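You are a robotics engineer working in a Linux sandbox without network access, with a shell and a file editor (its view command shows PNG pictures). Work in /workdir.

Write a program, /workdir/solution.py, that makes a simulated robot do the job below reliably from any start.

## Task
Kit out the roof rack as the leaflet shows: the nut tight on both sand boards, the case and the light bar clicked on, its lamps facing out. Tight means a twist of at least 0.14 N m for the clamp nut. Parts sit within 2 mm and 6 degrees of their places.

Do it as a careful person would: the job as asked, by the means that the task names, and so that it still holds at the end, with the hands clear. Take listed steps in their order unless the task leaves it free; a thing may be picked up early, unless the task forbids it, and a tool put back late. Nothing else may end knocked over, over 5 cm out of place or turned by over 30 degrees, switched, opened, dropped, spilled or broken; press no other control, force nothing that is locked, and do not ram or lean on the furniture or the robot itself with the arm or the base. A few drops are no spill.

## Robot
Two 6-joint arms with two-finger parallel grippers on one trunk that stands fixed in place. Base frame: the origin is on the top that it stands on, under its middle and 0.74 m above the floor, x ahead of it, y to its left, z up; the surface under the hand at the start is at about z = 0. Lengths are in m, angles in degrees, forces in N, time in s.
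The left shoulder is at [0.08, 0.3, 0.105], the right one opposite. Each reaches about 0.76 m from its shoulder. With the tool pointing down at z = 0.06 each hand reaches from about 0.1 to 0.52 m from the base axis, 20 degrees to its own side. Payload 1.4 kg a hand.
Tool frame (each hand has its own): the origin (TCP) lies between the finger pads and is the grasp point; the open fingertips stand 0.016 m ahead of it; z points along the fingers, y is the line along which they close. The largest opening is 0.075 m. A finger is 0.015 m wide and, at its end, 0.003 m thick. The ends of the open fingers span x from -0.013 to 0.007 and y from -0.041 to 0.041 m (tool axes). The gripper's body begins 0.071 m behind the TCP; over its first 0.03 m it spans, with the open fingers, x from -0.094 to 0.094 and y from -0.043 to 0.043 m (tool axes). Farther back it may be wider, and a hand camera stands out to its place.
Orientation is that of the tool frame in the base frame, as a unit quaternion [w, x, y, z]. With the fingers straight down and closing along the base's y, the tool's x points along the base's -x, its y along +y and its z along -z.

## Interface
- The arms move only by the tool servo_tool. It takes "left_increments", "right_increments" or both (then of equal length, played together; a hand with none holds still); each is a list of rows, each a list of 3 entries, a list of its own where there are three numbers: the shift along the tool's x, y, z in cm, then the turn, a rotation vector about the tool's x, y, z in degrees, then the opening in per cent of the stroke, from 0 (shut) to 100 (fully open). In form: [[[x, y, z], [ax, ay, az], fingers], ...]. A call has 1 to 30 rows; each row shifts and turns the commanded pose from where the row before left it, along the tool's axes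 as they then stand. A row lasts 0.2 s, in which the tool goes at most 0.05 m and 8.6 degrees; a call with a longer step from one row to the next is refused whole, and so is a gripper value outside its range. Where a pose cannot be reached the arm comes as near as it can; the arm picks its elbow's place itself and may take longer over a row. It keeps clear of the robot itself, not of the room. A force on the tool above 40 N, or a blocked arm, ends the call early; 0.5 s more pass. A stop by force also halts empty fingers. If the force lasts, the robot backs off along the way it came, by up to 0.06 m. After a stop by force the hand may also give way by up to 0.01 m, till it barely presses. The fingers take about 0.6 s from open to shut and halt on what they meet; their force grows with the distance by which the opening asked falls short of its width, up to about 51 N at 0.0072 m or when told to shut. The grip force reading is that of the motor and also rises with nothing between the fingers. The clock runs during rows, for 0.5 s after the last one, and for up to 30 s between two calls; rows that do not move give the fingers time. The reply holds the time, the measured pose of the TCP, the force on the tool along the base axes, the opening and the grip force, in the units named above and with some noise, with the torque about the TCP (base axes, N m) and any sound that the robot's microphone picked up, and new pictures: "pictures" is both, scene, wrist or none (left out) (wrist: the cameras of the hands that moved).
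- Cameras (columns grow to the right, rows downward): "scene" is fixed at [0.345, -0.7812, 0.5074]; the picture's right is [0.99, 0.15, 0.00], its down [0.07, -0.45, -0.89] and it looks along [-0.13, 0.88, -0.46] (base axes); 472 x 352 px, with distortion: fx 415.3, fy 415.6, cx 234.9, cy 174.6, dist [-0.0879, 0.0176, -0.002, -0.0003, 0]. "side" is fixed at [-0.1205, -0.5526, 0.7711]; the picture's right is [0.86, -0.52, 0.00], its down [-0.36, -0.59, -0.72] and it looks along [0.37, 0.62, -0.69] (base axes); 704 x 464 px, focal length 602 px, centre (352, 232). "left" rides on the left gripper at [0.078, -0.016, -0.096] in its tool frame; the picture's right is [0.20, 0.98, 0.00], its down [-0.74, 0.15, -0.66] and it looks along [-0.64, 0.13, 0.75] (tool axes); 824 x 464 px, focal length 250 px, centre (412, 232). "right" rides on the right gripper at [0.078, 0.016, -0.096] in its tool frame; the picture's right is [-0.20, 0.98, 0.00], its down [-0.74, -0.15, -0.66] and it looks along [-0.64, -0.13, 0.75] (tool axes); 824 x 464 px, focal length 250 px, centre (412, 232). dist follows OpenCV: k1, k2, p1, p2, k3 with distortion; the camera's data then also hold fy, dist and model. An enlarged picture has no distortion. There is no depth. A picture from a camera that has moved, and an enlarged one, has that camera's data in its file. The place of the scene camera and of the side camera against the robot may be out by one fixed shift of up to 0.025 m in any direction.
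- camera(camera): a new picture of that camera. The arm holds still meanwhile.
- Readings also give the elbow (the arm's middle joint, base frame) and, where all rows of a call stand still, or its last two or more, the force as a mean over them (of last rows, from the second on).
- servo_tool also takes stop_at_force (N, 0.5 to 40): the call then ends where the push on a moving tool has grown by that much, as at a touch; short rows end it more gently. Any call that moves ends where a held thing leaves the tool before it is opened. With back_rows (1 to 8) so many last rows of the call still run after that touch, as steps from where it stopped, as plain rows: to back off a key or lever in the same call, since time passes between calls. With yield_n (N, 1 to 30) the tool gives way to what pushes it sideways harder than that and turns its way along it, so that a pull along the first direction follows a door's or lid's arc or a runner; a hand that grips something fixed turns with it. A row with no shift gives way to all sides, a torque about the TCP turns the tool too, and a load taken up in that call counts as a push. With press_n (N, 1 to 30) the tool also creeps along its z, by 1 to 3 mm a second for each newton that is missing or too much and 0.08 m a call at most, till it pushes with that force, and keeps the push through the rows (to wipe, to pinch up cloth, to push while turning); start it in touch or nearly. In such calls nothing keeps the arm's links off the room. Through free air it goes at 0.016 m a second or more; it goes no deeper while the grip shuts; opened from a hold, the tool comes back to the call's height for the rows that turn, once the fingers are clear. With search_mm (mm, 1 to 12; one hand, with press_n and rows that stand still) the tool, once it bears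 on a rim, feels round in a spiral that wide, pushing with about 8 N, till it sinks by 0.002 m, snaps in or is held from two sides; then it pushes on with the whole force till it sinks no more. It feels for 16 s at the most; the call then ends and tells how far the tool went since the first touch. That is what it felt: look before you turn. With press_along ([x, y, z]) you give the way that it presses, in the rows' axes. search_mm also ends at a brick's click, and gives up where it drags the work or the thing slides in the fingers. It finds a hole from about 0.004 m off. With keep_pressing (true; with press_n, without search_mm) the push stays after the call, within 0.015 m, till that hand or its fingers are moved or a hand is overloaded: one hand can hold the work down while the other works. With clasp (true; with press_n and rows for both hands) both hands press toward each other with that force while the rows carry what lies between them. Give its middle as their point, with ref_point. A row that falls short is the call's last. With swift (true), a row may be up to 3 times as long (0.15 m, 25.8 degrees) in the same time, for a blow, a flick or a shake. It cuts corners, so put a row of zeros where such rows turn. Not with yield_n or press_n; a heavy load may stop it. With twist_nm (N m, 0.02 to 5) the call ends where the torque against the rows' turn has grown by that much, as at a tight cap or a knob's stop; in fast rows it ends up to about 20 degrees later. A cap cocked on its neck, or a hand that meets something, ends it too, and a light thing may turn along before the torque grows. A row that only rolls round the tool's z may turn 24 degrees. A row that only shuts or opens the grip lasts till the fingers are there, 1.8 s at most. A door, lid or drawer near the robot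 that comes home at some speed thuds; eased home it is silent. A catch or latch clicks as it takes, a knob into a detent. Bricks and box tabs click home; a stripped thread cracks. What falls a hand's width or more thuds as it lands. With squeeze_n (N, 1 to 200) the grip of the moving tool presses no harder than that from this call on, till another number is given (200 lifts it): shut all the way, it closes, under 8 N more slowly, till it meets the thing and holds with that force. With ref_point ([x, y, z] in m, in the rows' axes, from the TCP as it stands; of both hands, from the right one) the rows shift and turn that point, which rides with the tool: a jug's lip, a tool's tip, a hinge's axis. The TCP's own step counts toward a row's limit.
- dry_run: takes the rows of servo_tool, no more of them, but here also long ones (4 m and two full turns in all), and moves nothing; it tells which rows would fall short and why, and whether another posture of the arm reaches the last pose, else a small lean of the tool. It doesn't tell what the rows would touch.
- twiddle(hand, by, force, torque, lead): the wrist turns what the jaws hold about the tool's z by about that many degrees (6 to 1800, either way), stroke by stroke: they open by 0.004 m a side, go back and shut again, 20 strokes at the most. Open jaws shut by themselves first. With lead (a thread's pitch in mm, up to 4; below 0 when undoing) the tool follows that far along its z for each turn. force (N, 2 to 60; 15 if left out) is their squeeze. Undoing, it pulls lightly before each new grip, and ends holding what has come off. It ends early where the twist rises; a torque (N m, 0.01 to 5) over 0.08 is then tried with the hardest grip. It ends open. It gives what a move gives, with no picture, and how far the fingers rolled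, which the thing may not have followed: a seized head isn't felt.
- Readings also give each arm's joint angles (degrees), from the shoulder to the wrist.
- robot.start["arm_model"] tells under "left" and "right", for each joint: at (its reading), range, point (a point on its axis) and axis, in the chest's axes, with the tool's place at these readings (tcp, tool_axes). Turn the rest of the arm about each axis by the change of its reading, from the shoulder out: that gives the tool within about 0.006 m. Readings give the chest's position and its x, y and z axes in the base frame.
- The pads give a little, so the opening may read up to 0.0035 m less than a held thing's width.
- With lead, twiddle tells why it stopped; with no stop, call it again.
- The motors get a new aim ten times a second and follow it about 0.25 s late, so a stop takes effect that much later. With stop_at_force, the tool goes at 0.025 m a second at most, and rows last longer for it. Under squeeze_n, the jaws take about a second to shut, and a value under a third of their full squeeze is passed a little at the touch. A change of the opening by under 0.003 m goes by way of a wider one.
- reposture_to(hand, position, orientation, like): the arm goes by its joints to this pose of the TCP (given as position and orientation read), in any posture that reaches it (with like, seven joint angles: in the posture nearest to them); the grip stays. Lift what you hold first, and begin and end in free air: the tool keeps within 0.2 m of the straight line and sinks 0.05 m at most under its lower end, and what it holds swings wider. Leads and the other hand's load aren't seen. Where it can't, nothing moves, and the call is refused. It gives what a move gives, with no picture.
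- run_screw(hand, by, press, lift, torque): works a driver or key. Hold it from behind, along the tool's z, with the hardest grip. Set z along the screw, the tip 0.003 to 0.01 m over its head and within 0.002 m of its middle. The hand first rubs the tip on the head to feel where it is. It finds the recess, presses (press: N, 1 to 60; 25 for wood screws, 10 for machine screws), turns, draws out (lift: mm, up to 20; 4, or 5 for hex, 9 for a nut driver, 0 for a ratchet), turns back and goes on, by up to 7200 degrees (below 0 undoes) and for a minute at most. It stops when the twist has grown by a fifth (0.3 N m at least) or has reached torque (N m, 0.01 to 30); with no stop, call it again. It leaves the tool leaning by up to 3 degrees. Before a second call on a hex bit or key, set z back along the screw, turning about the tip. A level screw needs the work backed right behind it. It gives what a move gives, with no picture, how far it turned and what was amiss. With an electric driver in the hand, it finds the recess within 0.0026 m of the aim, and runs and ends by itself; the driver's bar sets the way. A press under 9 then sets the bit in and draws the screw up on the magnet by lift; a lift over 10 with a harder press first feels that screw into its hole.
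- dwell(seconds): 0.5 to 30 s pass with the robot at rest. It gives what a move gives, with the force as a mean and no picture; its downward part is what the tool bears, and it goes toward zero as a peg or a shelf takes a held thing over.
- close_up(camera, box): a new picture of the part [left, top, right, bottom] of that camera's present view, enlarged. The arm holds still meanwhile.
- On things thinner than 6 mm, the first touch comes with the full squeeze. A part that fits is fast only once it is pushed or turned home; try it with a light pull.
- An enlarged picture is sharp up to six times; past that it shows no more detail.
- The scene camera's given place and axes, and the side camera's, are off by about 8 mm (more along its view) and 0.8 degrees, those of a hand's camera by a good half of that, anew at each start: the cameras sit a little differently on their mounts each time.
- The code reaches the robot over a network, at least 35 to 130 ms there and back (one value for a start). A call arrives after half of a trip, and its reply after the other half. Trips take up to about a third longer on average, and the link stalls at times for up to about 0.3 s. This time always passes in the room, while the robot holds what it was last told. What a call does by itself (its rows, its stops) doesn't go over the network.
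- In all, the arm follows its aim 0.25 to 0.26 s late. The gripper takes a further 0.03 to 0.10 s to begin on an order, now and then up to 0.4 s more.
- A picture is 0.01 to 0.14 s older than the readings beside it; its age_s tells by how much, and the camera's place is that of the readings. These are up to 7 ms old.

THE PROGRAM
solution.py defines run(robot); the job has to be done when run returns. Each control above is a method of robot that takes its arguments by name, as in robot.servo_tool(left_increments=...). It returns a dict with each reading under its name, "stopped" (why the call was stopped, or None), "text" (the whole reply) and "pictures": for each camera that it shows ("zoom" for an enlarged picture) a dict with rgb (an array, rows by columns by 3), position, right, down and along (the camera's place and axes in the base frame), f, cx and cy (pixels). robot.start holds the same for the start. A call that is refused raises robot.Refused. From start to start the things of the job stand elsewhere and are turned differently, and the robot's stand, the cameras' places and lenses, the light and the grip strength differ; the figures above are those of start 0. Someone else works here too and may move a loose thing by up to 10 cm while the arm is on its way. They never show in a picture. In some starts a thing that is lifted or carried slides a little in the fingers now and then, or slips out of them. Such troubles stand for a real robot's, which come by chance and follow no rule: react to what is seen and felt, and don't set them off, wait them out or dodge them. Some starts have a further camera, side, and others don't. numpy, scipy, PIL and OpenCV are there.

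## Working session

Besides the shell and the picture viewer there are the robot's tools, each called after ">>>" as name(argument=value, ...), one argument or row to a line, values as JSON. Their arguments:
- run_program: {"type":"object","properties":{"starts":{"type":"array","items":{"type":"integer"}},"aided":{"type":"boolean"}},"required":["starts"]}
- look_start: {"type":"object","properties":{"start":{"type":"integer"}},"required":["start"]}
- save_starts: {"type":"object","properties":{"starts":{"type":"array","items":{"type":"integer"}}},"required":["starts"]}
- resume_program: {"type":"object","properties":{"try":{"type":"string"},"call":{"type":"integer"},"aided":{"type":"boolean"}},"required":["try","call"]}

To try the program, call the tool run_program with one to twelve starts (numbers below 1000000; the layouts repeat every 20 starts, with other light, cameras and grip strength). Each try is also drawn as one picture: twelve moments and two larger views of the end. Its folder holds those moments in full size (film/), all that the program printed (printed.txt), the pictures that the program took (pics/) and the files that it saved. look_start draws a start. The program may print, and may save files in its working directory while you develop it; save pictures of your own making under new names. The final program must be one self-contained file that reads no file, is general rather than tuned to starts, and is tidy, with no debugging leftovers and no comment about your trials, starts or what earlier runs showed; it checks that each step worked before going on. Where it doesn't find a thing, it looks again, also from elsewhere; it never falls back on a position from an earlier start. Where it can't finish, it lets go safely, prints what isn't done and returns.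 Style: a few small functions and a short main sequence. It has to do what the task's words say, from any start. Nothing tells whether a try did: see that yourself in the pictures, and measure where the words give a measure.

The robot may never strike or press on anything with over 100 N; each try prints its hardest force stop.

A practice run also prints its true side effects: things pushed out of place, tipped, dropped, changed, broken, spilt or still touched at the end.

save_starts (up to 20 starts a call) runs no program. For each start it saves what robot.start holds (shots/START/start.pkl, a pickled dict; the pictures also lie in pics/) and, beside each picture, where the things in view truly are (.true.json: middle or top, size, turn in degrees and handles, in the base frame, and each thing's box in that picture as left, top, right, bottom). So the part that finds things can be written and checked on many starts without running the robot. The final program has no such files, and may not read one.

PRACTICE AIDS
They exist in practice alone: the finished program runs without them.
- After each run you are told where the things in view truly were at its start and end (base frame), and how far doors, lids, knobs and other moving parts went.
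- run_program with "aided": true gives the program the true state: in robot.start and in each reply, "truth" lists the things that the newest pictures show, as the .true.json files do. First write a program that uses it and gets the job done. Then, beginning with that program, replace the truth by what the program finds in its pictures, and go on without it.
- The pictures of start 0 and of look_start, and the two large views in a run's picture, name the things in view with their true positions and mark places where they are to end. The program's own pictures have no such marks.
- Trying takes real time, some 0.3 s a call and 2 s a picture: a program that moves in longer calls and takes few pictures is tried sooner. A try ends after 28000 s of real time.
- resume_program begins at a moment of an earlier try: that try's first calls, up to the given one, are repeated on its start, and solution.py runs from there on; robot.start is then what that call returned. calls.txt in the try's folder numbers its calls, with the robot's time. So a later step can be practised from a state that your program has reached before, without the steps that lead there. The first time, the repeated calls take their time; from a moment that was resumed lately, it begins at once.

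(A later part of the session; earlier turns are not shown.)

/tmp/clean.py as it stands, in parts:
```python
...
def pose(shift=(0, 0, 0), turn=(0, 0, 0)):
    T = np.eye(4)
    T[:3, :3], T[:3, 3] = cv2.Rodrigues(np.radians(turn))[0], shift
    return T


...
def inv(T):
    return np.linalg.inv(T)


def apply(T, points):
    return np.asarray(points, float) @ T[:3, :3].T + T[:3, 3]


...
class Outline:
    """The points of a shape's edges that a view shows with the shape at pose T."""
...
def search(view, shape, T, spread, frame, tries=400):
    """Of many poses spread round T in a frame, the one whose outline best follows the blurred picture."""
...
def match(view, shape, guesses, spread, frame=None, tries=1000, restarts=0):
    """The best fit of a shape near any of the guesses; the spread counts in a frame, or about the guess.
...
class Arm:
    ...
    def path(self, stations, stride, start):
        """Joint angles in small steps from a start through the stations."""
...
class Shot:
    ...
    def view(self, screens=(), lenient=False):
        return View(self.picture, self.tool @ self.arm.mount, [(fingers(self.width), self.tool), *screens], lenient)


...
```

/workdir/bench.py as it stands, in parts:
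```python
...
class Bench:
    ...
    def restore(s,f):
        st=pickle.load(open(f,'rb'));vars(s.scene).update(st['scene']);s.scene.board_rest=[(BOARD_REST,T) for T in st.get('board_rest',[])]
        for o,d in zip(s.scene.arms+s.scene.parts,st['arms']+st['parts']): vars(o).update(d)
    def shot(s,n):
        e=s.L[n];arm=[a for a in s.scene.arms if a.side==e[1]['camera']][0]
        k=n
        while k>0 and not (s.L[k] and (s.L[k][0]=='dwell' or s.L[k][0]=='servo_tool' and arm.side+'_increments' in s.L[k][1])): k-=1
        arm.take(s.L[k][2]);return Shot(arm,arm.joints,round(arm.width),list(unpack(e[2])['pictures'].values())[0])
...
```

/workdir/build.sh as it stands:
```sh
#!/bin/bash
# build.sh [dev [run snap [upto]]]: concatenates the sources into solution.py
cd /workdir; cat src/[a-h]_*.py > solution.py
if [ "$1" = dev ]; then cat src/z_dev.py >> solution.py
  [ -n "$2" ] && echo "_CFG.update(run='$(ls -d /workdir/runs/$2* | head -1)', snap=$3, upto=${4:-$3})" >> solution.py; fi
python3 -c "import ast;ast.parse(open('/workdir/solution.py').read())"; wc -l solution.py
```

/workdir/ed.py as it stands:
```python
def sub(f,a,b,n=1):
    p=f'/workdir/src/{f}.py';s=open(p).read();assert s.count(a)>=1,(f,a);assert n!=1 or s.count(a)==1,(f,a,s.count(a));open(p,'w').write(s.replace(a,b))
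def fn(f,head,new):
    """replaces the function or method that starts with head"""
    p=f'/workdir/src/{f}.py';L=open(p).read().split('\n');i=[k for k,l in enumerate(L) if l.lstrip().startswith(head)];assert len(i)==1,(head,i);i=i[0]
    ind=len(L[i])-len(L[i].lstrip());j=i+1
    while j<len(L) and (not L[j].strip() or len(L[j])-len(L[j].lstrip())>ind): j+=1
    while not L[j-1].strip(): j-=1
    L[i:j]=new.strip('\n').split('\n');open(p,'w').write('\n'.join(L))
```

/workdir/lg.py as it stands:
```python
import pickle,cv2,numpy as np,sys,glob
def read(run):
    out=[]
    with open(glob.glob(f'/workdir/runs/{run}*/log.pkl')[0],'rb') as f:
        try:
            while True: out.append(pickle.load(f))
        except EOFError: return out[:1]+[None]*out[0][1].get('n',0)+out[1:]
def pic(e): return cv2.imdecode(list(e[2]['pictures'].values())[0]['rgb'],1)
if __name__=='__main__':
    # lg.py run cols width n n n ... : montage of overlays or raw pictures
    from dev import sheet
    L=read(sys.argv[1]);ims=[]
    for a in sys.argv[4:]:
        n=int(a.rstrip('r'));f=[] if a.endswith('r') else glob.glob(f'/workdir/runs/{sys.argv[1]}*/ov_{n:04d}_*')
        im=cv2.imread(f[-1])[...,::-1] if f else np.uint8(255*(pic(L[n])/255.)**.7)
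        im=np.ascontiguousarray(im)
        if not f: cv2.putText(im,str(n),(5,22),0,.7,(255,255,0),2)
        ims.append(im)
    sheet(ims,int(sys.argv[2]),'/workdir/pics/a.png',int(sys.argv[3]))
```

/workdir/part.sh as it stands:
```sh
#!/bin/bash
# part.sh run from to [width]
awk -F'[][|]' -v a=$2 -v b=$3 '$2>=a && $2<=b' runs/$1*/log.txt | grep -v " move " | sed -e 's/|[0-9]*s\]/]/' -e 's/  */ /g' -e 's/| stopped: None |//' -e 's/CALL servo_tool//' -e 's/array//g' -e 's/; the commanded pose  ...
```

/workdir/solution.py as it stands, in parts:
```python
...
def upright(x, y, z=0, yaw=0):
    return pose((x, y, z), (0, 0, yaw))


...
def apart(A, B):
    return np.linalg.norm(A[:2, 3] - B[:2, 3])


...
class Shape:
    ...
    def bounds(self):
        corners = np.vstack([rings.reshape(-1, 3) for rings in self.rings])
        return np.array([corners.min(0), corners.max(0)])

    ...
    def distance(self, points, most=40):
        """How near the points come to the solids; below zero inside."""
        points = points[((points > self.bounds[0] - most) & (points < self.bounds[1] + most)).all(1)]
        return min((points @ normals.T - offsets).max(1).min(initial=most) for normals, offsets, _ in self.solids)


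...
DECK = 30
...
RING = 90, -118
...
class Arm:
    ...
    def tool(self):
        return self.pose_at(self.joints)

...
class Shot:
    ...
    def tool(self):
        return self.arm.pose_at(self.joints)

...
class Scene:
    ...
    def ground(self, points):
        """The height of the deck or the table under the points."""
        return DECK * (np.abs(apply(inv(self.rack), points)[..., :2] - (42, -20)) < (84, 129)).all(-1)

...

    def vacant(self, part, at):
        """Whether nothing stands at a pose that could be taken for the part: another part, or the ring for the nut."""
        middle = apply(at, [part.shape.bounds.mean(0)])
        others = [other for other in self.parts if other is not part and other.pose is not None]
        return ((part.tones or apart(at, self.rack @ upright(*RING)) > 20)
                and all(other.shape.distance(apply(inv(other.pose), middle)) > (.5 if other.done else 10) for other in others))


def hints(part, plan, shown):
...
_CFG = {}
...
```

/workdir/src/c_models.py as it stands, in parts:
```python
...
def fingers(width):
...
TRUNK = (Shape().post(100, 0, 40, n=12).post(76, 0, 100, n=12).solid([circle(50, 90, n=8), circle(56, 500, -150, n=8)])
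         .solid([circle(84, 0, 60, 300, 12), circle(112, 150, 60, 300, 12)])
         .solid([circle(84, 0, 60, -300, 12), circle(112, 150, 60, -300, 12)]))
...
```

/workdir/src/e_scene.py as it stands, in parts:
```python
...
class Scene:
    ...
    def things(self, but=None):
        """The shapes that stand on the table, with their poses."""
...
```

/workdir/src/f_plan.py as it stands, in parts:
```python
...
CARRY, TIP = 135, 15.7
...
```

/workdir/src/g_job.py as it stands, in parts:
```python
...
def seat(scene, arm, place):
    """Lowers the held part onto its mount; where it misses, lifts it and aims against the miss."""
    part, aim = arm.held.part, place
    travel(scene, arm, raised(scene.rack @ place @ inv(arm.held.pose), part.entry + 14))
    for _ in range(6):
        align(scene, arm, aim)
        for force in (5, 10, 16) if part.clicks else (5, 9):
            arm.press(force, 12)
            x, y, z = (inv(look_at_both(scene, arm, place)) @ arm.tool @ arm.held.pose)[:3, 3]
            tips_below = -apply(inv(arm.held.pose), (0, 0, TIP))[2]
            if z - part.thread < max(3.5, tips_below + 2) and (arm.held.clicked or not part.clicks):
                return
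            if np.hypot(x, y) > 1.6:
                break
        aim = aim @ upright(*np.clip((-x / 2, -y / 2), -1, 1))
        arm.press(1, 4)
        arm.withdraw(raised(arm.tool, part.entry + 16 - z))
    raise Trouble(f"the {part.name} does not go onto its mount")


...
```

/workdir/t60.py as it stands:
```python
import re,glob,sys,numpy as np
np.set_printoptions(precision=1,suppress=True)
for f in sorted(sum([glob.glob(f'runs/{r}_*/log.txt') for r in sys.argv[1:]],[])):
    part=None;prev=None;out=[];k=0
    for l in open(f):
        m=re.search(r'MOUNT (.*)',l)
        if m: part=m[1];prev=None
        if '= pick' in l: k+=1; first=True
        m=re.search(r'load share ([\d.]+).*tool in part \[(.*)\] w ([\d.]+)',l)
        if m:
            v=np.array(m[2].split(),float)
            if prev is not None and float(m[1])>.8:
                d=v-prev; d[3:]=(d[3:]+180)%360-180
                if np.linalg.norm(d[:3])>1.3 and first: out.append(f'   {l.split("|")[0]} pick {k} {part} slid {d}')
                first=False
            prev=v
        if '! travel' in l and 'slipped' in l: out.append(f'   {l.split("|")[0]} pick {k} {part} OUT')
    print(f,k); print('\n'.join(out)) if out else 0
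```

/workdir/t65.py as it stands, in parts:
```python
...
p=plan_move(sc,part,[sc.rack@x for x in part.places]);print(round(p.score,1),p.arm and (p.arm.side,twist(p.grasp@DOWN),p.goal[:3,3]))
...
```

```bash
cd /workdir; cat ed.py; cat bench.py; cat t65.py; cat x_drop.py; cat x_few.py
```

```text
def sub(f,a,b,n=1):
    p=f'/workdir/src/{f}.py';s=open(p).read();assert s.count(a)>=1,(f,a);assert n!=1 or s.count(a)==1,(f,a,s.count(a));open(p,'w').write(s.replace(a,b))
def fn(f,head,new):
    """replaces the function or method that starts with head"""
    p=f'/workdir/src/{f}.py';L=open(p).read().split('\n');i=[k for k,l in enumerate(L) if l.lstrip().startswith(head)];assert len(i)==1,(head,i);i=i[0]
    ind=len(L[i])-len(L[i].lstrip());j=i+1
    while j<len(L) and (not L[j].strip() or len(L[j])-len(L[j].lstrip())>ind): j+=1
    while not L[j-1].strip(): j-=1
    L[i:j]=new.strip('\n').split('\n');open(p,'w').write('\n'.join(L))
from devs import *
import lg
def unpack(r):
    r=dict(r);r['pictures']={k:{**p,'rgb':cv2.imdecode(p['rgb'],1)} for k,p in r.get('pictures',{}).items()};return r
class Bench:
    def __init__(s,run,snap):
        s.L=lg.read(run);d=glob.glob(f'/workdir/runs/{run}*')[0]
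        class R: start=unpack(s.L[0][2])
        s.scene=Scene([Arm(R,'right'),Arm(R,'left')]);s.restore(f'{d}/snap_{snap}.pkl')
    def restore(s,f):
        st=pickle.load(open(f,'rb'));vars(s.scene).update(st['scene']);s.scene.board_rest=[(BOARD_REST,T) for T in st.get('board_rest',[])]
        for o,d in zip(s.scene.arms+s.scene.parts,st['arms']+st['parts']): vars(o).update(d)
    def shot(s,n):
        e=s.L[n];arm=[a for a in s.scene.arms if a.side==e[1]['camera']][0]
        k=n
        while k>0 and not (s.L[k] and (s.L[k][0]=='dwell' or s.L[k][0]=='servo_tool' and arm.side+'_increments' in s.L[k][1])): k-=1
        arm.take(s.L[k][2]);return Shot(arm,arm.joints,round(arm.width),list(unpack(e[2])['pictures'].values())[0])
def calib(make,par,free,obs,reaches=(6,6,4,3,2,2),prior=None,sig=3.):
    """obs: dict(views=[...],T,prior,spread,frame)"""
    par=dict(par);p0=dict(par);n=len(free)
    for reach in reaches:
        sh=make(par);D=[]
        for k in free:
            for e in (1e-4,-1e-4):
                s2=make({**par,k:par[k]+e})
                if s2.rows.shape==sh.rows.shape: break
            D.append((s2.rows-sh.rows)/e)
        D=np.array(D);H=np.eye(n)/sig**2;b=np.array([(p0[k]-par[k]) for k in free])/sig**2;tot=[];back=[];shares=[]
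        for k,(v,s) in (prior or {}).items(): i=free.index(k);H[i,i]+=1/s**2;b[i]+=(v-par[k])/s**2
        for o in obs:
            Js=[];ms=[];ws=[];fr=o.get('frame',o['prior'])
            for v in o['views']:
                l=Outline(v,sh,o['T'])
                if not len(l.point): continue
                R=int(round(reach*max(1,v.f/500)));off,suit=l.crossings(R);j=(suit*np.exp(-.5*(off/(R*.6))**2)).argmax(1);e=np.arange(len(j));m=off[e,j]
                Jp=((D[:,l.index,:3]*(l.out@o['T'][:3,:3])[None]).sum(2)+D[:,l.index,15])*l.gain
                Js.append(np.c_[Jp.T,l.slopes(fr)]);ms.append(m);ws.append(l.weight*suit[e,j]/(1+(m/(R*.5))**2)**2);shares.append(l.weight@((np.abs(m)<1.2)&(suit[e,j]>.15))/l.weight.sum())
            J=np.vstack(Js);m=np.concatenate(ms);w=np.concatenate(ws);A=J.T*w@J;c=J.T@(w*m)
            F=np.diag(1/np.square(o['spread']));A[n:,n:]+=F;c[n:]-=F@twist(inv(fr)@o['T']@inv(o['prior'])@fr)
            I=np.linalg.inv(A[n:,n:]);S=A[:n,n:]@I;H+=A[:n,:n]-S@A[n:,:n];b+=c[:n]-S@c[n:];tot.append(np.sqrt(w@m**2/w.sum()));back.append((o,I,c[n:],A[n:,:n],fr))
        d=np.linalg.solve(H,b)
        for k,x in zip(free,d): par[k]+=x
        for o,I,c,B,fr in back: e=I@(c-B@d);o['T']=fr@pose(e[:3],e[3:])@inv(fr)@o['T']
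    sd=np.sqrt(np.diag(np.linalg.inv(H)))
    print('rms',np.round(np.mean(tot),3),'share',np.round(np.mean(shares),3),' '.join(f'{k}={par[k]:.2f}({s:.2f})' for k,s in zip(free,sd)))
    return par
def hits(shape,obs):
    seen=np.zeros(len(shape.rows));good=seen.copy()
    for o in obs:
        for v in o['views']:
            l=Outline(v,shape,o['T'])
            if len(l.point):
                off,suit=l.crossings(2);seen[l.index]+=1;good[l.index]+=((np.abs(off)<1.2)&(suit>.15)).any(1)
    return seen,good
from bench import *
import re
B=Bench('028_start84',439);sc=B.scene;part=sc.parts[5];part.pose=pose((156.7,-274.7,1.3),(0,0,113))
for side in (0,70,-70):
    arm=sc.arms[0];aslant = (yaw_of(part.pose) + 45 - arm.bearing(part.pose)) * arm.inward
    rolls = sorted(range(-105, 106, 15), key=lambda roll: abs(wrap(roll - aslant, 90)) + abs(roll - side) / 8)
    T=outlook(sc, arm, raised(part.pose, part.size[2]), 65, rolls);print(twist(T@DOWN),(T@arm.mount)[:3,3],arm.solve(T))
p=plan_move(sc,part,[sc.rack@x for x in part.places]);print(round(p.score,1),p.arm and (p.arm.side,twist(p.grasp@DOWN),p.goal[:3,3]))
v=B.shot(445).view(sc.things(part.shape));f=match(v,part.shape,[part.pose],(4,4,4,1.5,1.5,6),restarts=60);print(f[1:],twist(f.pose))


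# ---- drop test: lets parts fall on their way, and goes on past parts that fail
_RND = {}
_NAMES = dict(board='sand board', nut='clamp nut', bar='light bar', case='model cargo case', box='model cool box', can='model jerry can', extinguisher='model extinguisher')


def _truth(part, since):
    return [(n, np.multiply(t['centre'], 1000), t.get('yaw'), t.get('tilt')) for n, t in _DEV.get('truth', {}).values()
            if t['name'] == _NAMES[part.name.split()[-1]] and n > since]


_servo = Arm.servo


def _dropping(arm, rows, **options):
    if arm.held and arm.held.part.name in _RND['todo'] and len(rows) > 7 and _sys._getframe(3).f_code.co_name == 'cross':
        part = arm.held.part
        _RND['todo'].remove(part.name)
        k = _RND['r'].integers(1, len(rows) - 1)
        _servo(arm, rows[:k][:-2])
        arm.held = None
        inc = arm.increments(list(rows[:k][-2:]) + list(rows[k:k + 2]))
        for row in list(inc.values())[0][-2:]: row[2] = min(100, (arm.width + 12) / .75)
        arm.take(arm.robot.servo_tool(**inc)); arm.grip(0)
        part.pose, part.fallen = upright(*arm.tool[:2, 3], DECK), True
        _RND['at'] = _DEV['n']
        _log('DROPPED', part.name, arm.tool[:3, 3])
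        raise Trouble(f"drop {part.name}")
    return _servo(arm, rows, **options)


Arm.servo = _dropping
_trace('find', lambda r, sc, part: part.fallen and _log('   FOUND', twist(part.pose), 'tilt', round(tilt_of(part.pose)), 'TRUTH', _truth(part, _DEV['n'] - 8)))


def _run(robot):
    scene = Scene([Arm(robot, "right"), Arm(robot, "left")])
    _RND['r'] = np.random.default_rng(int(robot.start['pictures']['left']['rgb'].sum()))
    _RND['todo'] = [p.name for p in scene.parts if _RND['r'].random() < _CFG.get('p', .5) and _CFG.get('only', '') in p.name]
    out = []
    if attempt(survey, scene):
        for part in scene.parts:
            drop = part.name in _RND['todo']
            for k in range(8):
                if not part.done and part.searches < 3:
                    attempt(mount, scene, part)
                for arm in scene.arms:
                    if arm.held:
                        attempt(put_down, scene, arm)
            if drop or not part.done:
                _log('RESULT', part.name, 'dropped' * drop, part.done, _truth(part, _RND.get('at', 0)) if not part.done else '')
                out.append((part.name, part.done))
    for arm in scene.arms:
        attempt(cross, scene, arm, arm.polar(*PARK))
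    print(out)


_kit = kit


def _run(robot):
    scene = Scene([Arm(robot, "right"), Arm(robot, "left")])
    attempt(survey, scene)
    for part in scene.parts[:3]:
        for k in range(3):
            if not part.done and not part.searches and (part.name != 'clamp nut'):
                attempt(mount, scene, part)
            for arm in scene.arms:
                if arm.held:
                    attempt(put_down, scene, arm)
    print([p.done for p in scene.parts[:2]])
```

```bash
cd /workdir; python3 - <<'E'
from ed import *
sub('g_job','''            tips_below = -apply(inv(arm.held.pose), (0, 0, TIP))[2]
            if z - part.thread < max(3.5, tips_below + 2) and''','''            tips_below = -apply(inv(arm.held.pose), fingers(round(arm.width)).skin)[:, 2].min()
            if z - part.thread < max(3.5, tips_below + 2.5) and''')
E
./build.sh dev; cat devs.py; grep "measure\|load" runs/028*/log.txt | awk '{for(i=1;i<=NF;i++) if($i=="seen" && $(i+1)<0.5 && $(i+1)>0) print}' | cut -c1-140 | head -30
cat > t67.py <<'E'
from bench import *
import re,sys,os
# seen with the present TRUNK for all logged measures near a base
for run in sorted(glob.glob('runs/028*')):
    name=os.path.basename(run);snaps=sorted(int(re.search(r'snap_(\d+)',f)[1]) for f in glob.glob(run+'/snap_*.pkl'))
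    B=None;part=None
    for l in open(run+'/log.txt'):
        if 'MOUNT' in l: pn=l.split('MOUNT')[1].strip();snap=int(re.match(r'\[(\d+)',l)[1])
        if m:=re.match(r'\[(\d+).*measure share (\S+) n \S+ seen (\S+) \[(.*?)\] True',l):
            v=np.array(m[4].split(),float)
            if min(np.hypot(v[0]-60,abs(v[1])-300),np.hypot(v[0],v[1]))>150: continue
            B=B or Bench(name,snap);B.restore(f'{run}/snap_{snap}.pkl');sc=B.scene;part=[p for p in sc.parts if p.name==pn][0]
            T=pose(v[:3],v[3:]);o=Outline(B.shot(int(m[1])).view(sc.things(part.shape)),part.shape,T)
            print(name,m[1],pn,v[:2],'seen was',m[3],'now',round(o.seen,2))
E
python3 t67.py
```

```text
1533 solution.py
from dev import *
import os,time
g=load('a_geom','b_vision','c_models','d_arm','e_scene','f_plan','g_job');globals().update(g)
np.set_printoptions(precision=1,suppress=True,linewidth=200)
def truth(layout):
    seen=[]
    for f in sorted(glob.glob(f'/workdir/shots/{layout%20}/pics/*.true.json')):
        d=json.load(open(f))
        for t in (d if isinstance(d,list) else d.get('things',d.get('truth'))):
            if not any(s['name']==t['name'] and np.allclose(s['centre'],t['centre'],atol=.003) for s in seen): seen.append(t)
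    return seen
def survey_shots(s):
    d=f'/workdir/runs/009_start{s}/pics/';out=[];arms=[]
    class R: start=pickle.load(open(f'/workdir/shots/{s%20}/start.pkl','rb'))
    for h in('right','left'):
        p=R.start['pictures'][h]=picfile(d+'000_'+h);W=campose(p)@inv(nominal(h))
        R.start[h+'_position']=W[:3,3]/1000;R.start[h+'_orientation']=np.roll(Rotation.from_matrix(W[:3,:3]).as_quat(),1)
        A=Arm(R,h);arms.append(A)
        for f in sorted(glob.glob(d+f'*_{h}.png')):
            p=picfile(f[:-4]);A.joints=A.solve(campose(p)@inv(nominal(h)),-10);sh=A.shot(p);sh.name=os.path.basename(f)[:-4];out.append(sh)
    return arms,out
def wire(im,v,shape,T,col=(0,255,0)):
    for rings in shape.rings:
        px=v.pixels(apply(T,rings)).round().astype(int)
        for r in px: cv2.polylines(im,[r],True,col,1)
        for r in px.transpose(1,0,2): cv2.polylines(im,[np.ascontiguousarray(r)],False,col,1)
def draw(view,items,k=1,gamma=.7):
    im=(255*(view.rgb/255.)**gamma).astype(np.uint8)
    if k!=1: im=cv2.resize(im,None,fx=k,fy=k,interpolation=cv2.INTER_CUBIC)
    im=np.ascontiguousarray(im)
    for shape,T in items:
        l=Outline(view,shape,T)
        if not len(l.point): continue
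        off,suit=l.crossings(2);ok=((np.abs(off)<1.2)&(suit>.15)).any(1)
        for p,o in zip(l.pixel,ok): cv2.circle(im,tuple(int(round(c)) for c in ((p+.5)*k-.5)*16),18,(0,255,0) if o else (255,0,255),-1,cv2.LINE_AA,4)
    return im
def scatter(x,y,bad,title,W=560,H=400):
    im=np.full((H,W,3),255,np.uint8);x0,x1,y0,y1=x.min(),x.max(),y.min(),y.max()
    f=lambda a,b:(int(40+(a-x0)/(x1-x0)*(W-50)),int(H-25-(b-y0)/(y1-y0)*(H-45)))
    for v in np.linspace(x0,x1,7): cv2.line(im,f(v,y0),f(v,y1),(220,)*3);cv2.putText(im,f'{v:.0f}',(f(v,y0)[0]-15,H-8),0,.4,(0,0,0))
    for v in np.linspace(y0,y1,7): cv2.line(im,f(x0,v),f(x1,v),(220,)*3);cv2.putText(im,f'{v:.0f}',(2,f(x0,v)[1]+4),0,.4,(0,0,0))
    for a,b,c in zip(x,y,bad): cv2.circle(im,f(a,b),3,(230,0,0) if c else (0,170,0),-1)
    cv2.putText(im,title,(50,14),0,.5,(0,0,0));return im
runs/028_start81/log.txt:[187|908s]    load share 0.93 n 13 seen 0.41 tool in part [-12.3   0.6  18.8  -1.  -42.3  -2.6] w 31.2
runs/028_start81/log.txt:[508|1848s]    load share 0.99 n 60 seen 0.49 tool in part [  0.    0.   30.8  -1.    0.1 179.7] w 32.8
runs/028_start81/log.txt:[550|1971s]    load share 0.90 n 11 seen 0.35 tool in part [ 1.   0.1 35.9 -0.6  1.7 -0.3] w 16.6
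runs/028_start81/log.txt:[593|2060s]    load share 0.92 n 14 seen 0.25 tool in part [ -0.1   0.3  33.4   1.8   2.8 -90. ] w 34.5
runs/028_start81/log.txt:[637|2153s]    load share 0.92 n 18 seen 0.30 tool in part [-0.1 -0.1 32.6  0.2  0.4 60.1] w 12.8
runs/028_start82/log.txt:[411|1479s]    measure share 0.31 n 14 seen 0.43 [278.  -53.3  28.8 -28.6  10.4   0.3] False
runs/028_start83/log.txt:[166|818s]    measure share 0.49 n 21 seen 0.31 [299.9  40.4  30.6  -3.2  23.    0.5] False
runs/028_start83/log.txt:[510|1538s]    measure share 0.77 n 42 seen 0.33 [259.3 107.5  13.4  -0.2   0.2  91.1] True
runs/028_start83/log.txt:[517|1578s]    measure share 0.93 n 62 seen 0.43 [257.3 104.5  11.6  -3.6   2.3  90.7] True
runs/028_start83/log.txt:[524|1606s]    measure share 0.80 n 64 seen 0.49 [254.1 106.5  12.5  -0.   -1.8  91.1] True
runs/028_start83/log.txt:[531|1634s]    measure share 0.77 n 40 seen 0.31 [258.4 106.1  13.5   0.   -0.2  90.5] True
runs/028_start83/log.txt:[538|1668s]    measure share 0.93 n 62 seen 0.43 [257.8 104.3  11.7  -3.2   1.9  90.8] True
runs/028_start83/log.txt:[545|1692s]    measure share 0.82 n 65 seen 0.49 [254.1 106.3  12.5  -0.   -2.   91.1] True
runs/028_start83/log.txt:[552|1725s]    measure share 0.73 n 49 seen 0.41 [257.5 107.1  13.9  -2.1   2.6  90. ] True
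runs/028_start83/log.txt:[559|1755s]    measure share 0.93 n 61 seen 0.43 [257.3 104.6  12.   -4.    2.5  90.7] True
runs/028_start84/log.txt:[167|805s]    load share 1.00 n 49 seen 0.33 tool in part [  0.1  -0.1  16.6  -0.4  -0.9 179.7] w 31.5
runs/028_start84/log.txt:[809|2689s]    load share 0.93 n 45 seen 0.43 tool in part [  2.7  -0.1  31.3  16.5  -0.5 178.5] w 33.0
runs/028_start84/log.txt:[854|2782s]    load share 0.95 n 12 seen 0.35 tool in part [ 0.3 -0.2 36.7  0.  -1.1 -0.2] w 16.6
runs/028_start84/log.txt:[899|2870s]    load share 0.94 n 12 seen 0.35 tool in part [ 2.1 -0.1 35.4 -0.3 -1.   0.1] w 16.3
runs/028_start84/log.txt:[945|2970s]    load share 0.82 n 17 seen 0.35 tool in part [-0.2 -0.1 31.1  0.2  0.7 30.1] w 13.3
runs/028_start85/log.txt:[462|1759s]    load share 0.92 n 57 seen 0.42 tool in part [ 1.1  0.1 30.9  0.1  2.   0.1] w 32.9
runs/028_start85/log.txt:[512|1924s]    load share 1.00 n 20 seen 0.35 tool in part [   3.8    0.2   35.5  -18.2   -0.3 -178.8] w 16.7
runs/028_start85/log.txt:[557|2043s]    load share 1.00 n 19 seen 0.37 tool in part [  -0.7    0.1   34.6    3.    -0.9 -179.6] w 16.6
runs/028_start85/log.txt:[613|2156s]    load share 0.91 n 18 seen 0.28 tool in part [-0.1 -0.7 29.8  7.9 -8.1 89.8] w 13.0
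runs/028_start86/log.txt:[165|792s]    load share 1.00 n 50 seen 0.47 tool in part [   3.5   -0.    20.6  -20.4    0.3 -178.8] w 31.5
runs/028_start86/log.txt:[593|1991s]    load share 0.81 n 13 seen 0.26 tool in part [ -0.2   5.2  38.4 -14.9 -15.1 -89.5] w 34.8
runs/028_start86/log.txt:[636|2078s]    load share 1.00 n 16 seen 0.24 tool in part [ -0.1   5.3  34.2 -15.4 -15.1 -89.1] w 34.9
runs/028_start86/log.txt:[682|2178s]    load share 0.90 n 21 seen 0.33 tool in part [  0.9  -1.5  34.3  11.8  -6.4 119.4] w 13.0
runs/028_start88/log.txt:[166|804s]    load share 1.00 n 52 seen 0.46 tool in part [ -1.9   0.1  16.7  -0.2 -11.6  -0. ] w 31.4
runs/028_start88/log.txt:[501|1808s]    load share 0.95 n 55 seen 0.45 tool in part [  0.8  -0.   32.6  -0.6   0.  179.5] w 33.0
028_start81 566 red jerry can [118.6 -72. ] seen was 1.00 now 1.0
028_start81 569 red jerry can [118.9 -72.9] seen was 1.00 now 1.0
028_start81 572 red jerry can [118.8 -73.2] seen was 1.00 now 1.0
028_start82 209 clamp nut [111.4 238.5] seen was 1.00 now 1.0
028_start82 229 clamp nut [110.5 245.7] seen was 1.00 now 1.0
028_start82 322 clamp nut [111.1 245.8] seen was 1.00 now 1.0
028_start82 427 clamp nut [112.4 240.1] seen was 1.00 now 1.0
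028_start82 435 clamp nut [110.  244.1] seen was 1.00 now 1.0
028_start84 183 clamp nut [129.6 168.6] seen was 1.00 now 1.0
028_start84 187 clamp nut [129.6 168.7] seen was 1.00 now 1.0
028_start84 192 clamp nut [129.4 168.7] seen was 1.00 now 1.0
028_start84 720 cool box [ 148.4 -274.4] seen was 1.00 now 1.0
028_start84 726 cool box [ 149.1 -275.7] seen was 1.00 now 1.0
028_start84 733 cool box [ 149.8 -275.8] seen was 1.00 now 1.0
028_start84 739 cool box [ 150.4 -275.7] seen was 1.00 now 1.0
028_start84 746 cool box [ 155.7 -274.5] seen was 1.00 now 1.0
028_start84 750 cool box [ 156.  -274.3] seen was 1.00 now 1.0
028_start86 608 red jerry can [  88.8 -112.7] seen was 1.00 now 1.0
028_start86 612 red jerry can [  89.7 -112.2] seen was 1.00 now 1.0
028_start86 616 red jerry can [  90.6 -112.2] seen was 1.00 now 1.0
028_start88 182 clamp nut [127.3 -44. ] seen was 1.00 now 1.0
028_start88 185 clamp nut [128.1 -44.6] seen was 1.00 now 1.0
028_start88 190 clamp nut [128.1 -44.4] seen was 1.00 now 1.0
028_start88 408 cargo case [ 130.8 -199. ] seen was 1.00 now 1.0
028_start88 412 cargo case [ 128.3 -200.7] seen was 1.00 now 1.0
028_start88 415 cargo case [ 128.2 -201.2] seen was 1.00 now 1.0
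028_start88 517 green jerry can [ 145.6 -274.5] seen was 1.00 now 0.57
028_start88 521 green jerry can [ 142.6 -274.8] seen was 1.00 now 1.0
028_start88 524 green jerry can [ 142.5 -275.2] seen was 1.00 now 1.0
028_start89 498 green jerry can [141.4 -43.7] seen was 1.00 now 1.0
028_start89 501 green jerry can [141.5 -42.7] seen was 1.00 now 1.0
028_start89 505 green jerry can [141.8 -43.1] seen was 1.00 now 1.0
028_start96 440 cargo case [ 173.8 -231.9] seen was 1.00 now 1.0
028_start96 444 cargo case [ 172.8 -230.9] seen was 1.00 now 1.0
028_start96 448 cargo case [ 173.1 -231.4] seen was 1.00 now 1.0
028_start96 455 cargo case [ 173.6 -232.7] seen was 1.00 now 1.0
028_start96 459 cargo case [ 173.1 -231.3] seen was 1.00 now 1.0
028_start96 463 cargo case [ 173.4 -231.9] seen was 1.00 now 1.0
028_start96 497 cool box [ 170.  -333.2] seen was 1.00 now 0.66
028_start96 501 cool box [ 169.2 -331.7] seen was 1.00 now 1.0
028_start96 505 cool box [ 169.7 -332.2] seen was 1.00 now 1.0
028_start98 454 cool box [104.7 -13.8] seen was 1.00 now 1.0
028_start98 461 cool box [104.9 -15.6] seen was 1.00 now 1.0
028_start98 465 cool box [104.6 -15.9] seen was 1.00 now 1.0
028_start98 554 red jerry can [141.5 208.8] seen was 1.00 now 1.0
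028_start98 558 red jerry can [140.6 210.3] seen was 1.00 now 1.0
028_start98 561 red jerry can [141.1 210.4] seen was 1.00 now 1.0
028_start98 624 extinguisher [ 112.2 -176.6] seen was 1.00 now 1.0
028_start98 629 extinguisher [ 106.8 -178.8] seen was 1.00 now 1.0
028_start98 633 extinguisher [ 108.8 -178.2] seen was 1.00 now 1.0
028_start98 636 extinguisher [ 108.7 -178.6] seen was 1.00 now 1.0
```

```bash
cd /workdir; ./part.sh 029_start86 93 135 150 | grep -v "off\b"; ./part.sh 029_start96 93 114 150| grep -v "off\b"; python3 t60.py 028 029 | tail -40
```

```text
[93] measure share 1.00 n 139 seen 1.00 [330. 210.6 11.8 0.2 -0.5 168.8] True
[100] measure share 1.00 n 132 seen 1.00 [330.2 210.6 12. 0.2 -0.6 168.8] True
[102]  {'squeeze_n': 30} t 189.4 [([0.3126, 0.2211, 0.025], [-1.0, -0.3, 0.7], -0.04, 7.9)]  
[105] load share 1.00 n 100 seen 0.72 tool in part [ 1.4 0. 11.2 0.3 -0.6 179.9] w 31.6
[105] = pick 
[106]  {} t 194.9 [([0.3195, 0.1666, 0.1492], [5.3, -3.8, 3.1], -0.01, -9.0)] | stopped: stopped in row 11 (left hand): the held thing left the tool |
[106] ! travel the first sand board slipped out of the fingers
[106] ! seat the first sand board slipped out of the fingers
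[106] #### MOUNT first sand board
[111] measure share 0.97 n 158 seen 0.98 [325.7 202.7 12.5 -0.3 0.6 24.3] True
[111] = inspect left
[111] PLAN first sand board [325.7 202.7 12.5 -0.3 0.6 24.3] 28.7 ('left', ([-0. , 0. , 12.7, 0. , -0. , 0. ]), ([305.7, 31.7, 34. , -0. , -0. , -91.4
[114] measure share 1.00 n 133 seen 0.94 [324.5 204. 11.7 0.7 0.1 24.6] True
[118] measure share 1.00 n 134 seen 1.00 [324. 203.6 11.7 0.8 0.2 24.5] True
[121] measure share 1.00 n 133 seen 1.00 [324.3 203.7 11.4 0.7 0.2 24.6] True
[123]  {'squeeze_n': 30} t 223.7 [([0.3063, 0.215, 0.0299], [-0.2, -0.1, 6.4], 0.0, 40.7)]  
[126] load share 1.00 n 100 seen 0.69 tool in part [-1. -0.1 17.7 -0.7 0.4 2.4] w 31.6
[126] = pick 
[129] load share 0.97 n 102 seen 0.74 tool in part [-1. -0. 17.6 -0.7 0.5 2.3] w 31.6
[131] rack share 0.93 n 468 seen 0.42 [ 1.5 -1. 1.6 -0.2 -0.5 -0.3] LOAD AT [-0.4 2.6 47.4 1.5 -0.3 0.8]
[94] CALL dwell {'seconds': 0.7} t 187.3 []  
[95] measure share 0.98 n 152 seen 1.00 [212.6 92.1 15.5 1.8 -0.2 172.8] True
[99] measure share 0.99 n 135 seen 1.00 [213.9 91.3 16.2 1.4 -0.4 172.4] True
[101]  {'squeeze_n': 30} t 197.4 [([0.1998, 0.0884, 0.0262], [-0.5, -3.0, 1.4], -0.01, -95.6)]  
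[104] CALL dwell {'seconds': 0.7} t 200.8 []  
[105] load share 0.99 n 103 seen 0.72 tool in part [ 1.2 -0.1 13.6 0.6 0.7 0.1] w 31.4
[105] = pick 
[106]  {} t 206.3 [([0.288, -0.1155, 0.0859], [1.4, 2.3, 2.2], -0.03, -43.8)] | stopped: stopped in row 19 (right hand): the held thing left the tool 
[106] ! travel the first sand board slipped out of the fingers
[106] ! seat the first sand board slipped out of the fingers
[106] #### MOUNT first sand board
[111] measure share 1.00 n 147 seen 0.91 [ 340.5 -129.9 28.9 1. -0.6 79.5] True
[113] rack share 0.93 n 558 seen 0.56
[113] = inspect right
[113] PLAN first sand board [ 342.6 -130.7 29. 0.2 -0.6 79.1] 20.5 ('right', ([-0. , 0. , 17.2, 0. , -0. , 0. ]), ([ 297.8, -124.1, 34. , 0. , 0. , 88
runs/028_start85/log.txt 9
   [372 pick 4 light bar slid [0.1 0.  3.  0.  1.  0.1]
runs/028_start86/log.txt 10
   [148 pick 2 second sand board slid [-0.2  0.   3.4  0.   0.   0. ]
   [390 pick 4 light bar slid [-0.9 -0.1  4.3  4.3  0.  -0.8]
   [467 pick 6 cargo case slid [-4.   0.  -1.   0.   2.9  0. ]
runs/028_start87/log.txt 1
   [108 pick 1 first sand board OUT
runs/028_start88/log.txt 11
   [562 pick 9 green jerry can slid [0.7 0.  1.2 0.  2.2 0. ]
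runs/028_start89/log.txt 10
   [363 pick 4 light bar OUT
   [513 pick 8 green jerry can slid [ 0.  -1.2 -1.3  0.5  0.5  0. ]
runs/028_start96/log.txt 10
   [157 pick 2 second sand board slid [ 0.   0.   3.2  0.7  0.  -0.2]
   [514 pick 6 cool box slid [ 0.   0.9  2.5 -1.8  1.8 -0.2]
   [592 pick 8 green jerry can slid [-0.9  0.  -1.3 -0.4  0.   0. ]
runs/028_start98/log.txt 10
   [384 pick 4 light bar slid [0.8 0.  1.7 0.  1.2 0. ]
   [570 pick 8 red jerry can slid [-1.3  0.   7.1 -6.2  0.  -0.7]
runs/028_start99/log.txt 9
runs/029_start67/log.txt 2
runs/029_start70/log.txt 2
   [104 pick 1 first sand board slid [-0.2  0.   1.4 -0.8 -0.1  0.1]
runs/029_start73/log.txt 2
   [105 pick 1 first sand board slid [ 0.2  0.   6.3  0.1  1.4 -0.1]
runs/029_start78/log.txt 2
runs/029_start79/log.txt 2
runs/029_start81/log.txt 2
runs/029_start83/log.txt 2
runs/029_start86/log.txt 4
   [106 pick 1 first sand board OUT
runs/029_start87/log.txt 2
   [163 pick 2 second sand board slid [-1.5  0.   1.9  0.2  0.  -0.1]
runs/029_start96/log.txt 3
   [106 pick 1 first sand board OUT
   [171 pick 3 second sand board slid [-0.1  0.   4.2 -0.6  0.   0.1]
runs/029_start98/log.txt 2
   [158 pick 2 second sand board slid [-0.3  0.   2.5 -0.8  0.   0. ]
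runs/029_start99/log.txt 3
```

```bash
cd /workdir; python3 - <<'E'
import lg
L=lg.read('028_start83')
seen=set()
for n,e in enumerate(L):
    if e and n>160:
        for t in e[2].get('truth') or ():
            if t['name']=='sand board':
                k=tuple(round(c,3) for c in t['centre'])
                if k not in seen: seen.add(k);print(n,t)
E
grep -l "slipped" runs/02[1368]*/log.txt runs/01*/log.txt 2>/dev/null | while read f; do echo $f $(grep "slipped" $f | awk '{print $1,$5,$6,$7}' | sort -u -k1,1 | tr '\n' ' '); done; grep -c . runs/026*/printed.txt | head -12; grep -h slipped runs/02[136]*/printed.txt
```

```text
161 {'name': 'sand board', 'centre': [0.319, 0.035, 0.037], 'size': [0.112, 0.032, 0.006], 'yaw': -90.0, 'tilt': 160, 'foot_top_z': [0.029, 0.046]}
161 {'name': 'sand board', 'centre': [0.288, 0.035, 0.037], 'size': [0.112, 0.032, 0.006], 'yaw': -90.0, 'tilt': 0, 'foot_top_z': [0.034, 0.04]}
runs/021_start42/log.txt [498|1832s] light bar slipped
runs/023_start67/log.txt [100|1007s] second sand board
runs/026_start73/log.txt [102|634s] second sand board
runs/026_start76/log.txt [291|1411s] clamp nut slipped
runs/028_start81/log.txt [148|766s] second sand board
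runs/028_start83/log.txt [102|637s] first sand board [160|792s] second sand board
runs/028_start87/log.txt [108|660s] first sand board
runs/028_start89/log.txt [363|1323s] light bar slipped
runs/026_start70/printed.txt:1
runs/026_start71/printed.txt:1
runs/026_start72/printed.txt:1
runs/026_start73/printed.txt:5
runs/026_start74/printed.txt:1
runs/026_start75/printed.txt:2
runs/026_start76/printed.txt:10
runs/026_start77/printed.txt:2
runs/026_start78/printed.txt:6
runs/026_start79/printed.txt:1
runs/026_start80/printed.txt:1
the light bar slipped out of the fingers
the second sand board slipped out of the fingers
the second sand board slipped out of the fingers
the clamp nut slipped out of the fingers
```

```bash
cd /workdir; python3 - <<'E'
from ed import *
fn('e_scene','def vacant','''
    def vacant(self, part, at):
        """Whether nothing is at a pose that could be taken for the part: another part, or a piece of the rack."""
        middle = apply(at, [part.shape.bounds.mean(0)])
        others = [other for other in self.parts if other is not part and other.pose is not None]
        return (middle[0, 2] > self.ground(middle[0]) - 8 and (part.tones or apart(at, self.rack @ upright(*RING)) > 20)
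                and all(other.shape.distance(apply(inv(other.pose), middle)) > (.5 if other.done else 10) for other in others))
''')
s=open('x_drop.py').read()
s=s.replace("_CFG.get('only', '') in p.name]","_CFG.get('only', '') in p.name] * _CFG.get('times', 1)")
s=s.replace("        for part in scene.parts:\n            drop","        for part in scene.parts[:_CFG.get('parts', 9)]:\n            drop")
s=s.replace("        part.pose, part.fallen = upright(*arm.tool[:2, 3], DECK), True\n","        part.pose, part.fallen, part.used, part.searches = upright(*arm.tool[:2, 3], DECK), True, [], 0\n")
s=s.replace("part.searches < 3:","part.searches < 2:")
open('x_drop.py','w').write(s)
E
./build.sh dev; cat x_drop.py >> solution.py; echo "_CFG.update(p=1, only='board', times=2, parts=2)" >> solution.py; tail -32 solution.py
```

```text
1533 solution.py
        part.pose, part.fallen, part.used, part.searches = upright(*arm.tool[:2, 3], DECK), True, [], 0
        _RND['at'] = _DEV['n']
        _log('DROPPED', part.name, arm.tool[:3, 3])
        raise Trouble(f"drop {part.name}")
    return _servo(arm, rows, **options)


Arm.servo = _dropping
_trace('find', lambda r, sc, part: part.fallen and _log('   FOUND', twist(part.pose), 'tilt', round(tilt_of(part.pose)), 'TRUTH', _truth(part, _DEV['n'] - 8)))


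def _run(robot):
    scene = Scene([Arm(robot, "right"), Arm(robot, "left")])
    _RND['r'] = np.random.default_rng(int(robot.start['pictures']['left']['rgb'].sum()))
    _RND['todo'] = [p.name for p in scene.parts if _RND['r'].random() < _CFG.get('p', .5) and _CFG.get('only', '') in p.name] * _CFG.get('times', 1)
    out = []
    if attempt(survey, scene):
        for part in scene.parts[:_CFG.get('parts', 9)]:
            drop = part.name in _RND['todo']
            for k in range(8):
                if not part.done and part.searches < 2:
                    attempt(mount, scene, part)
                for arm in scene.arms:
                    if arm.held:
                        attempt(put_down, scene, arm)
            if drop or not part.done:
                _log('RESULT', part.name, 'dropped' * drop, part.done, _truth(part, _RND.get('at', 0)) if not part.done else '')
                out.append((part.name, part.done))
    for arm in scene.arms:
        attempt(cross, scene, arm, arm.polar(*PARK))
    print(out)
_CFG.update(p=1, only='board', times=2, parts=2)
```

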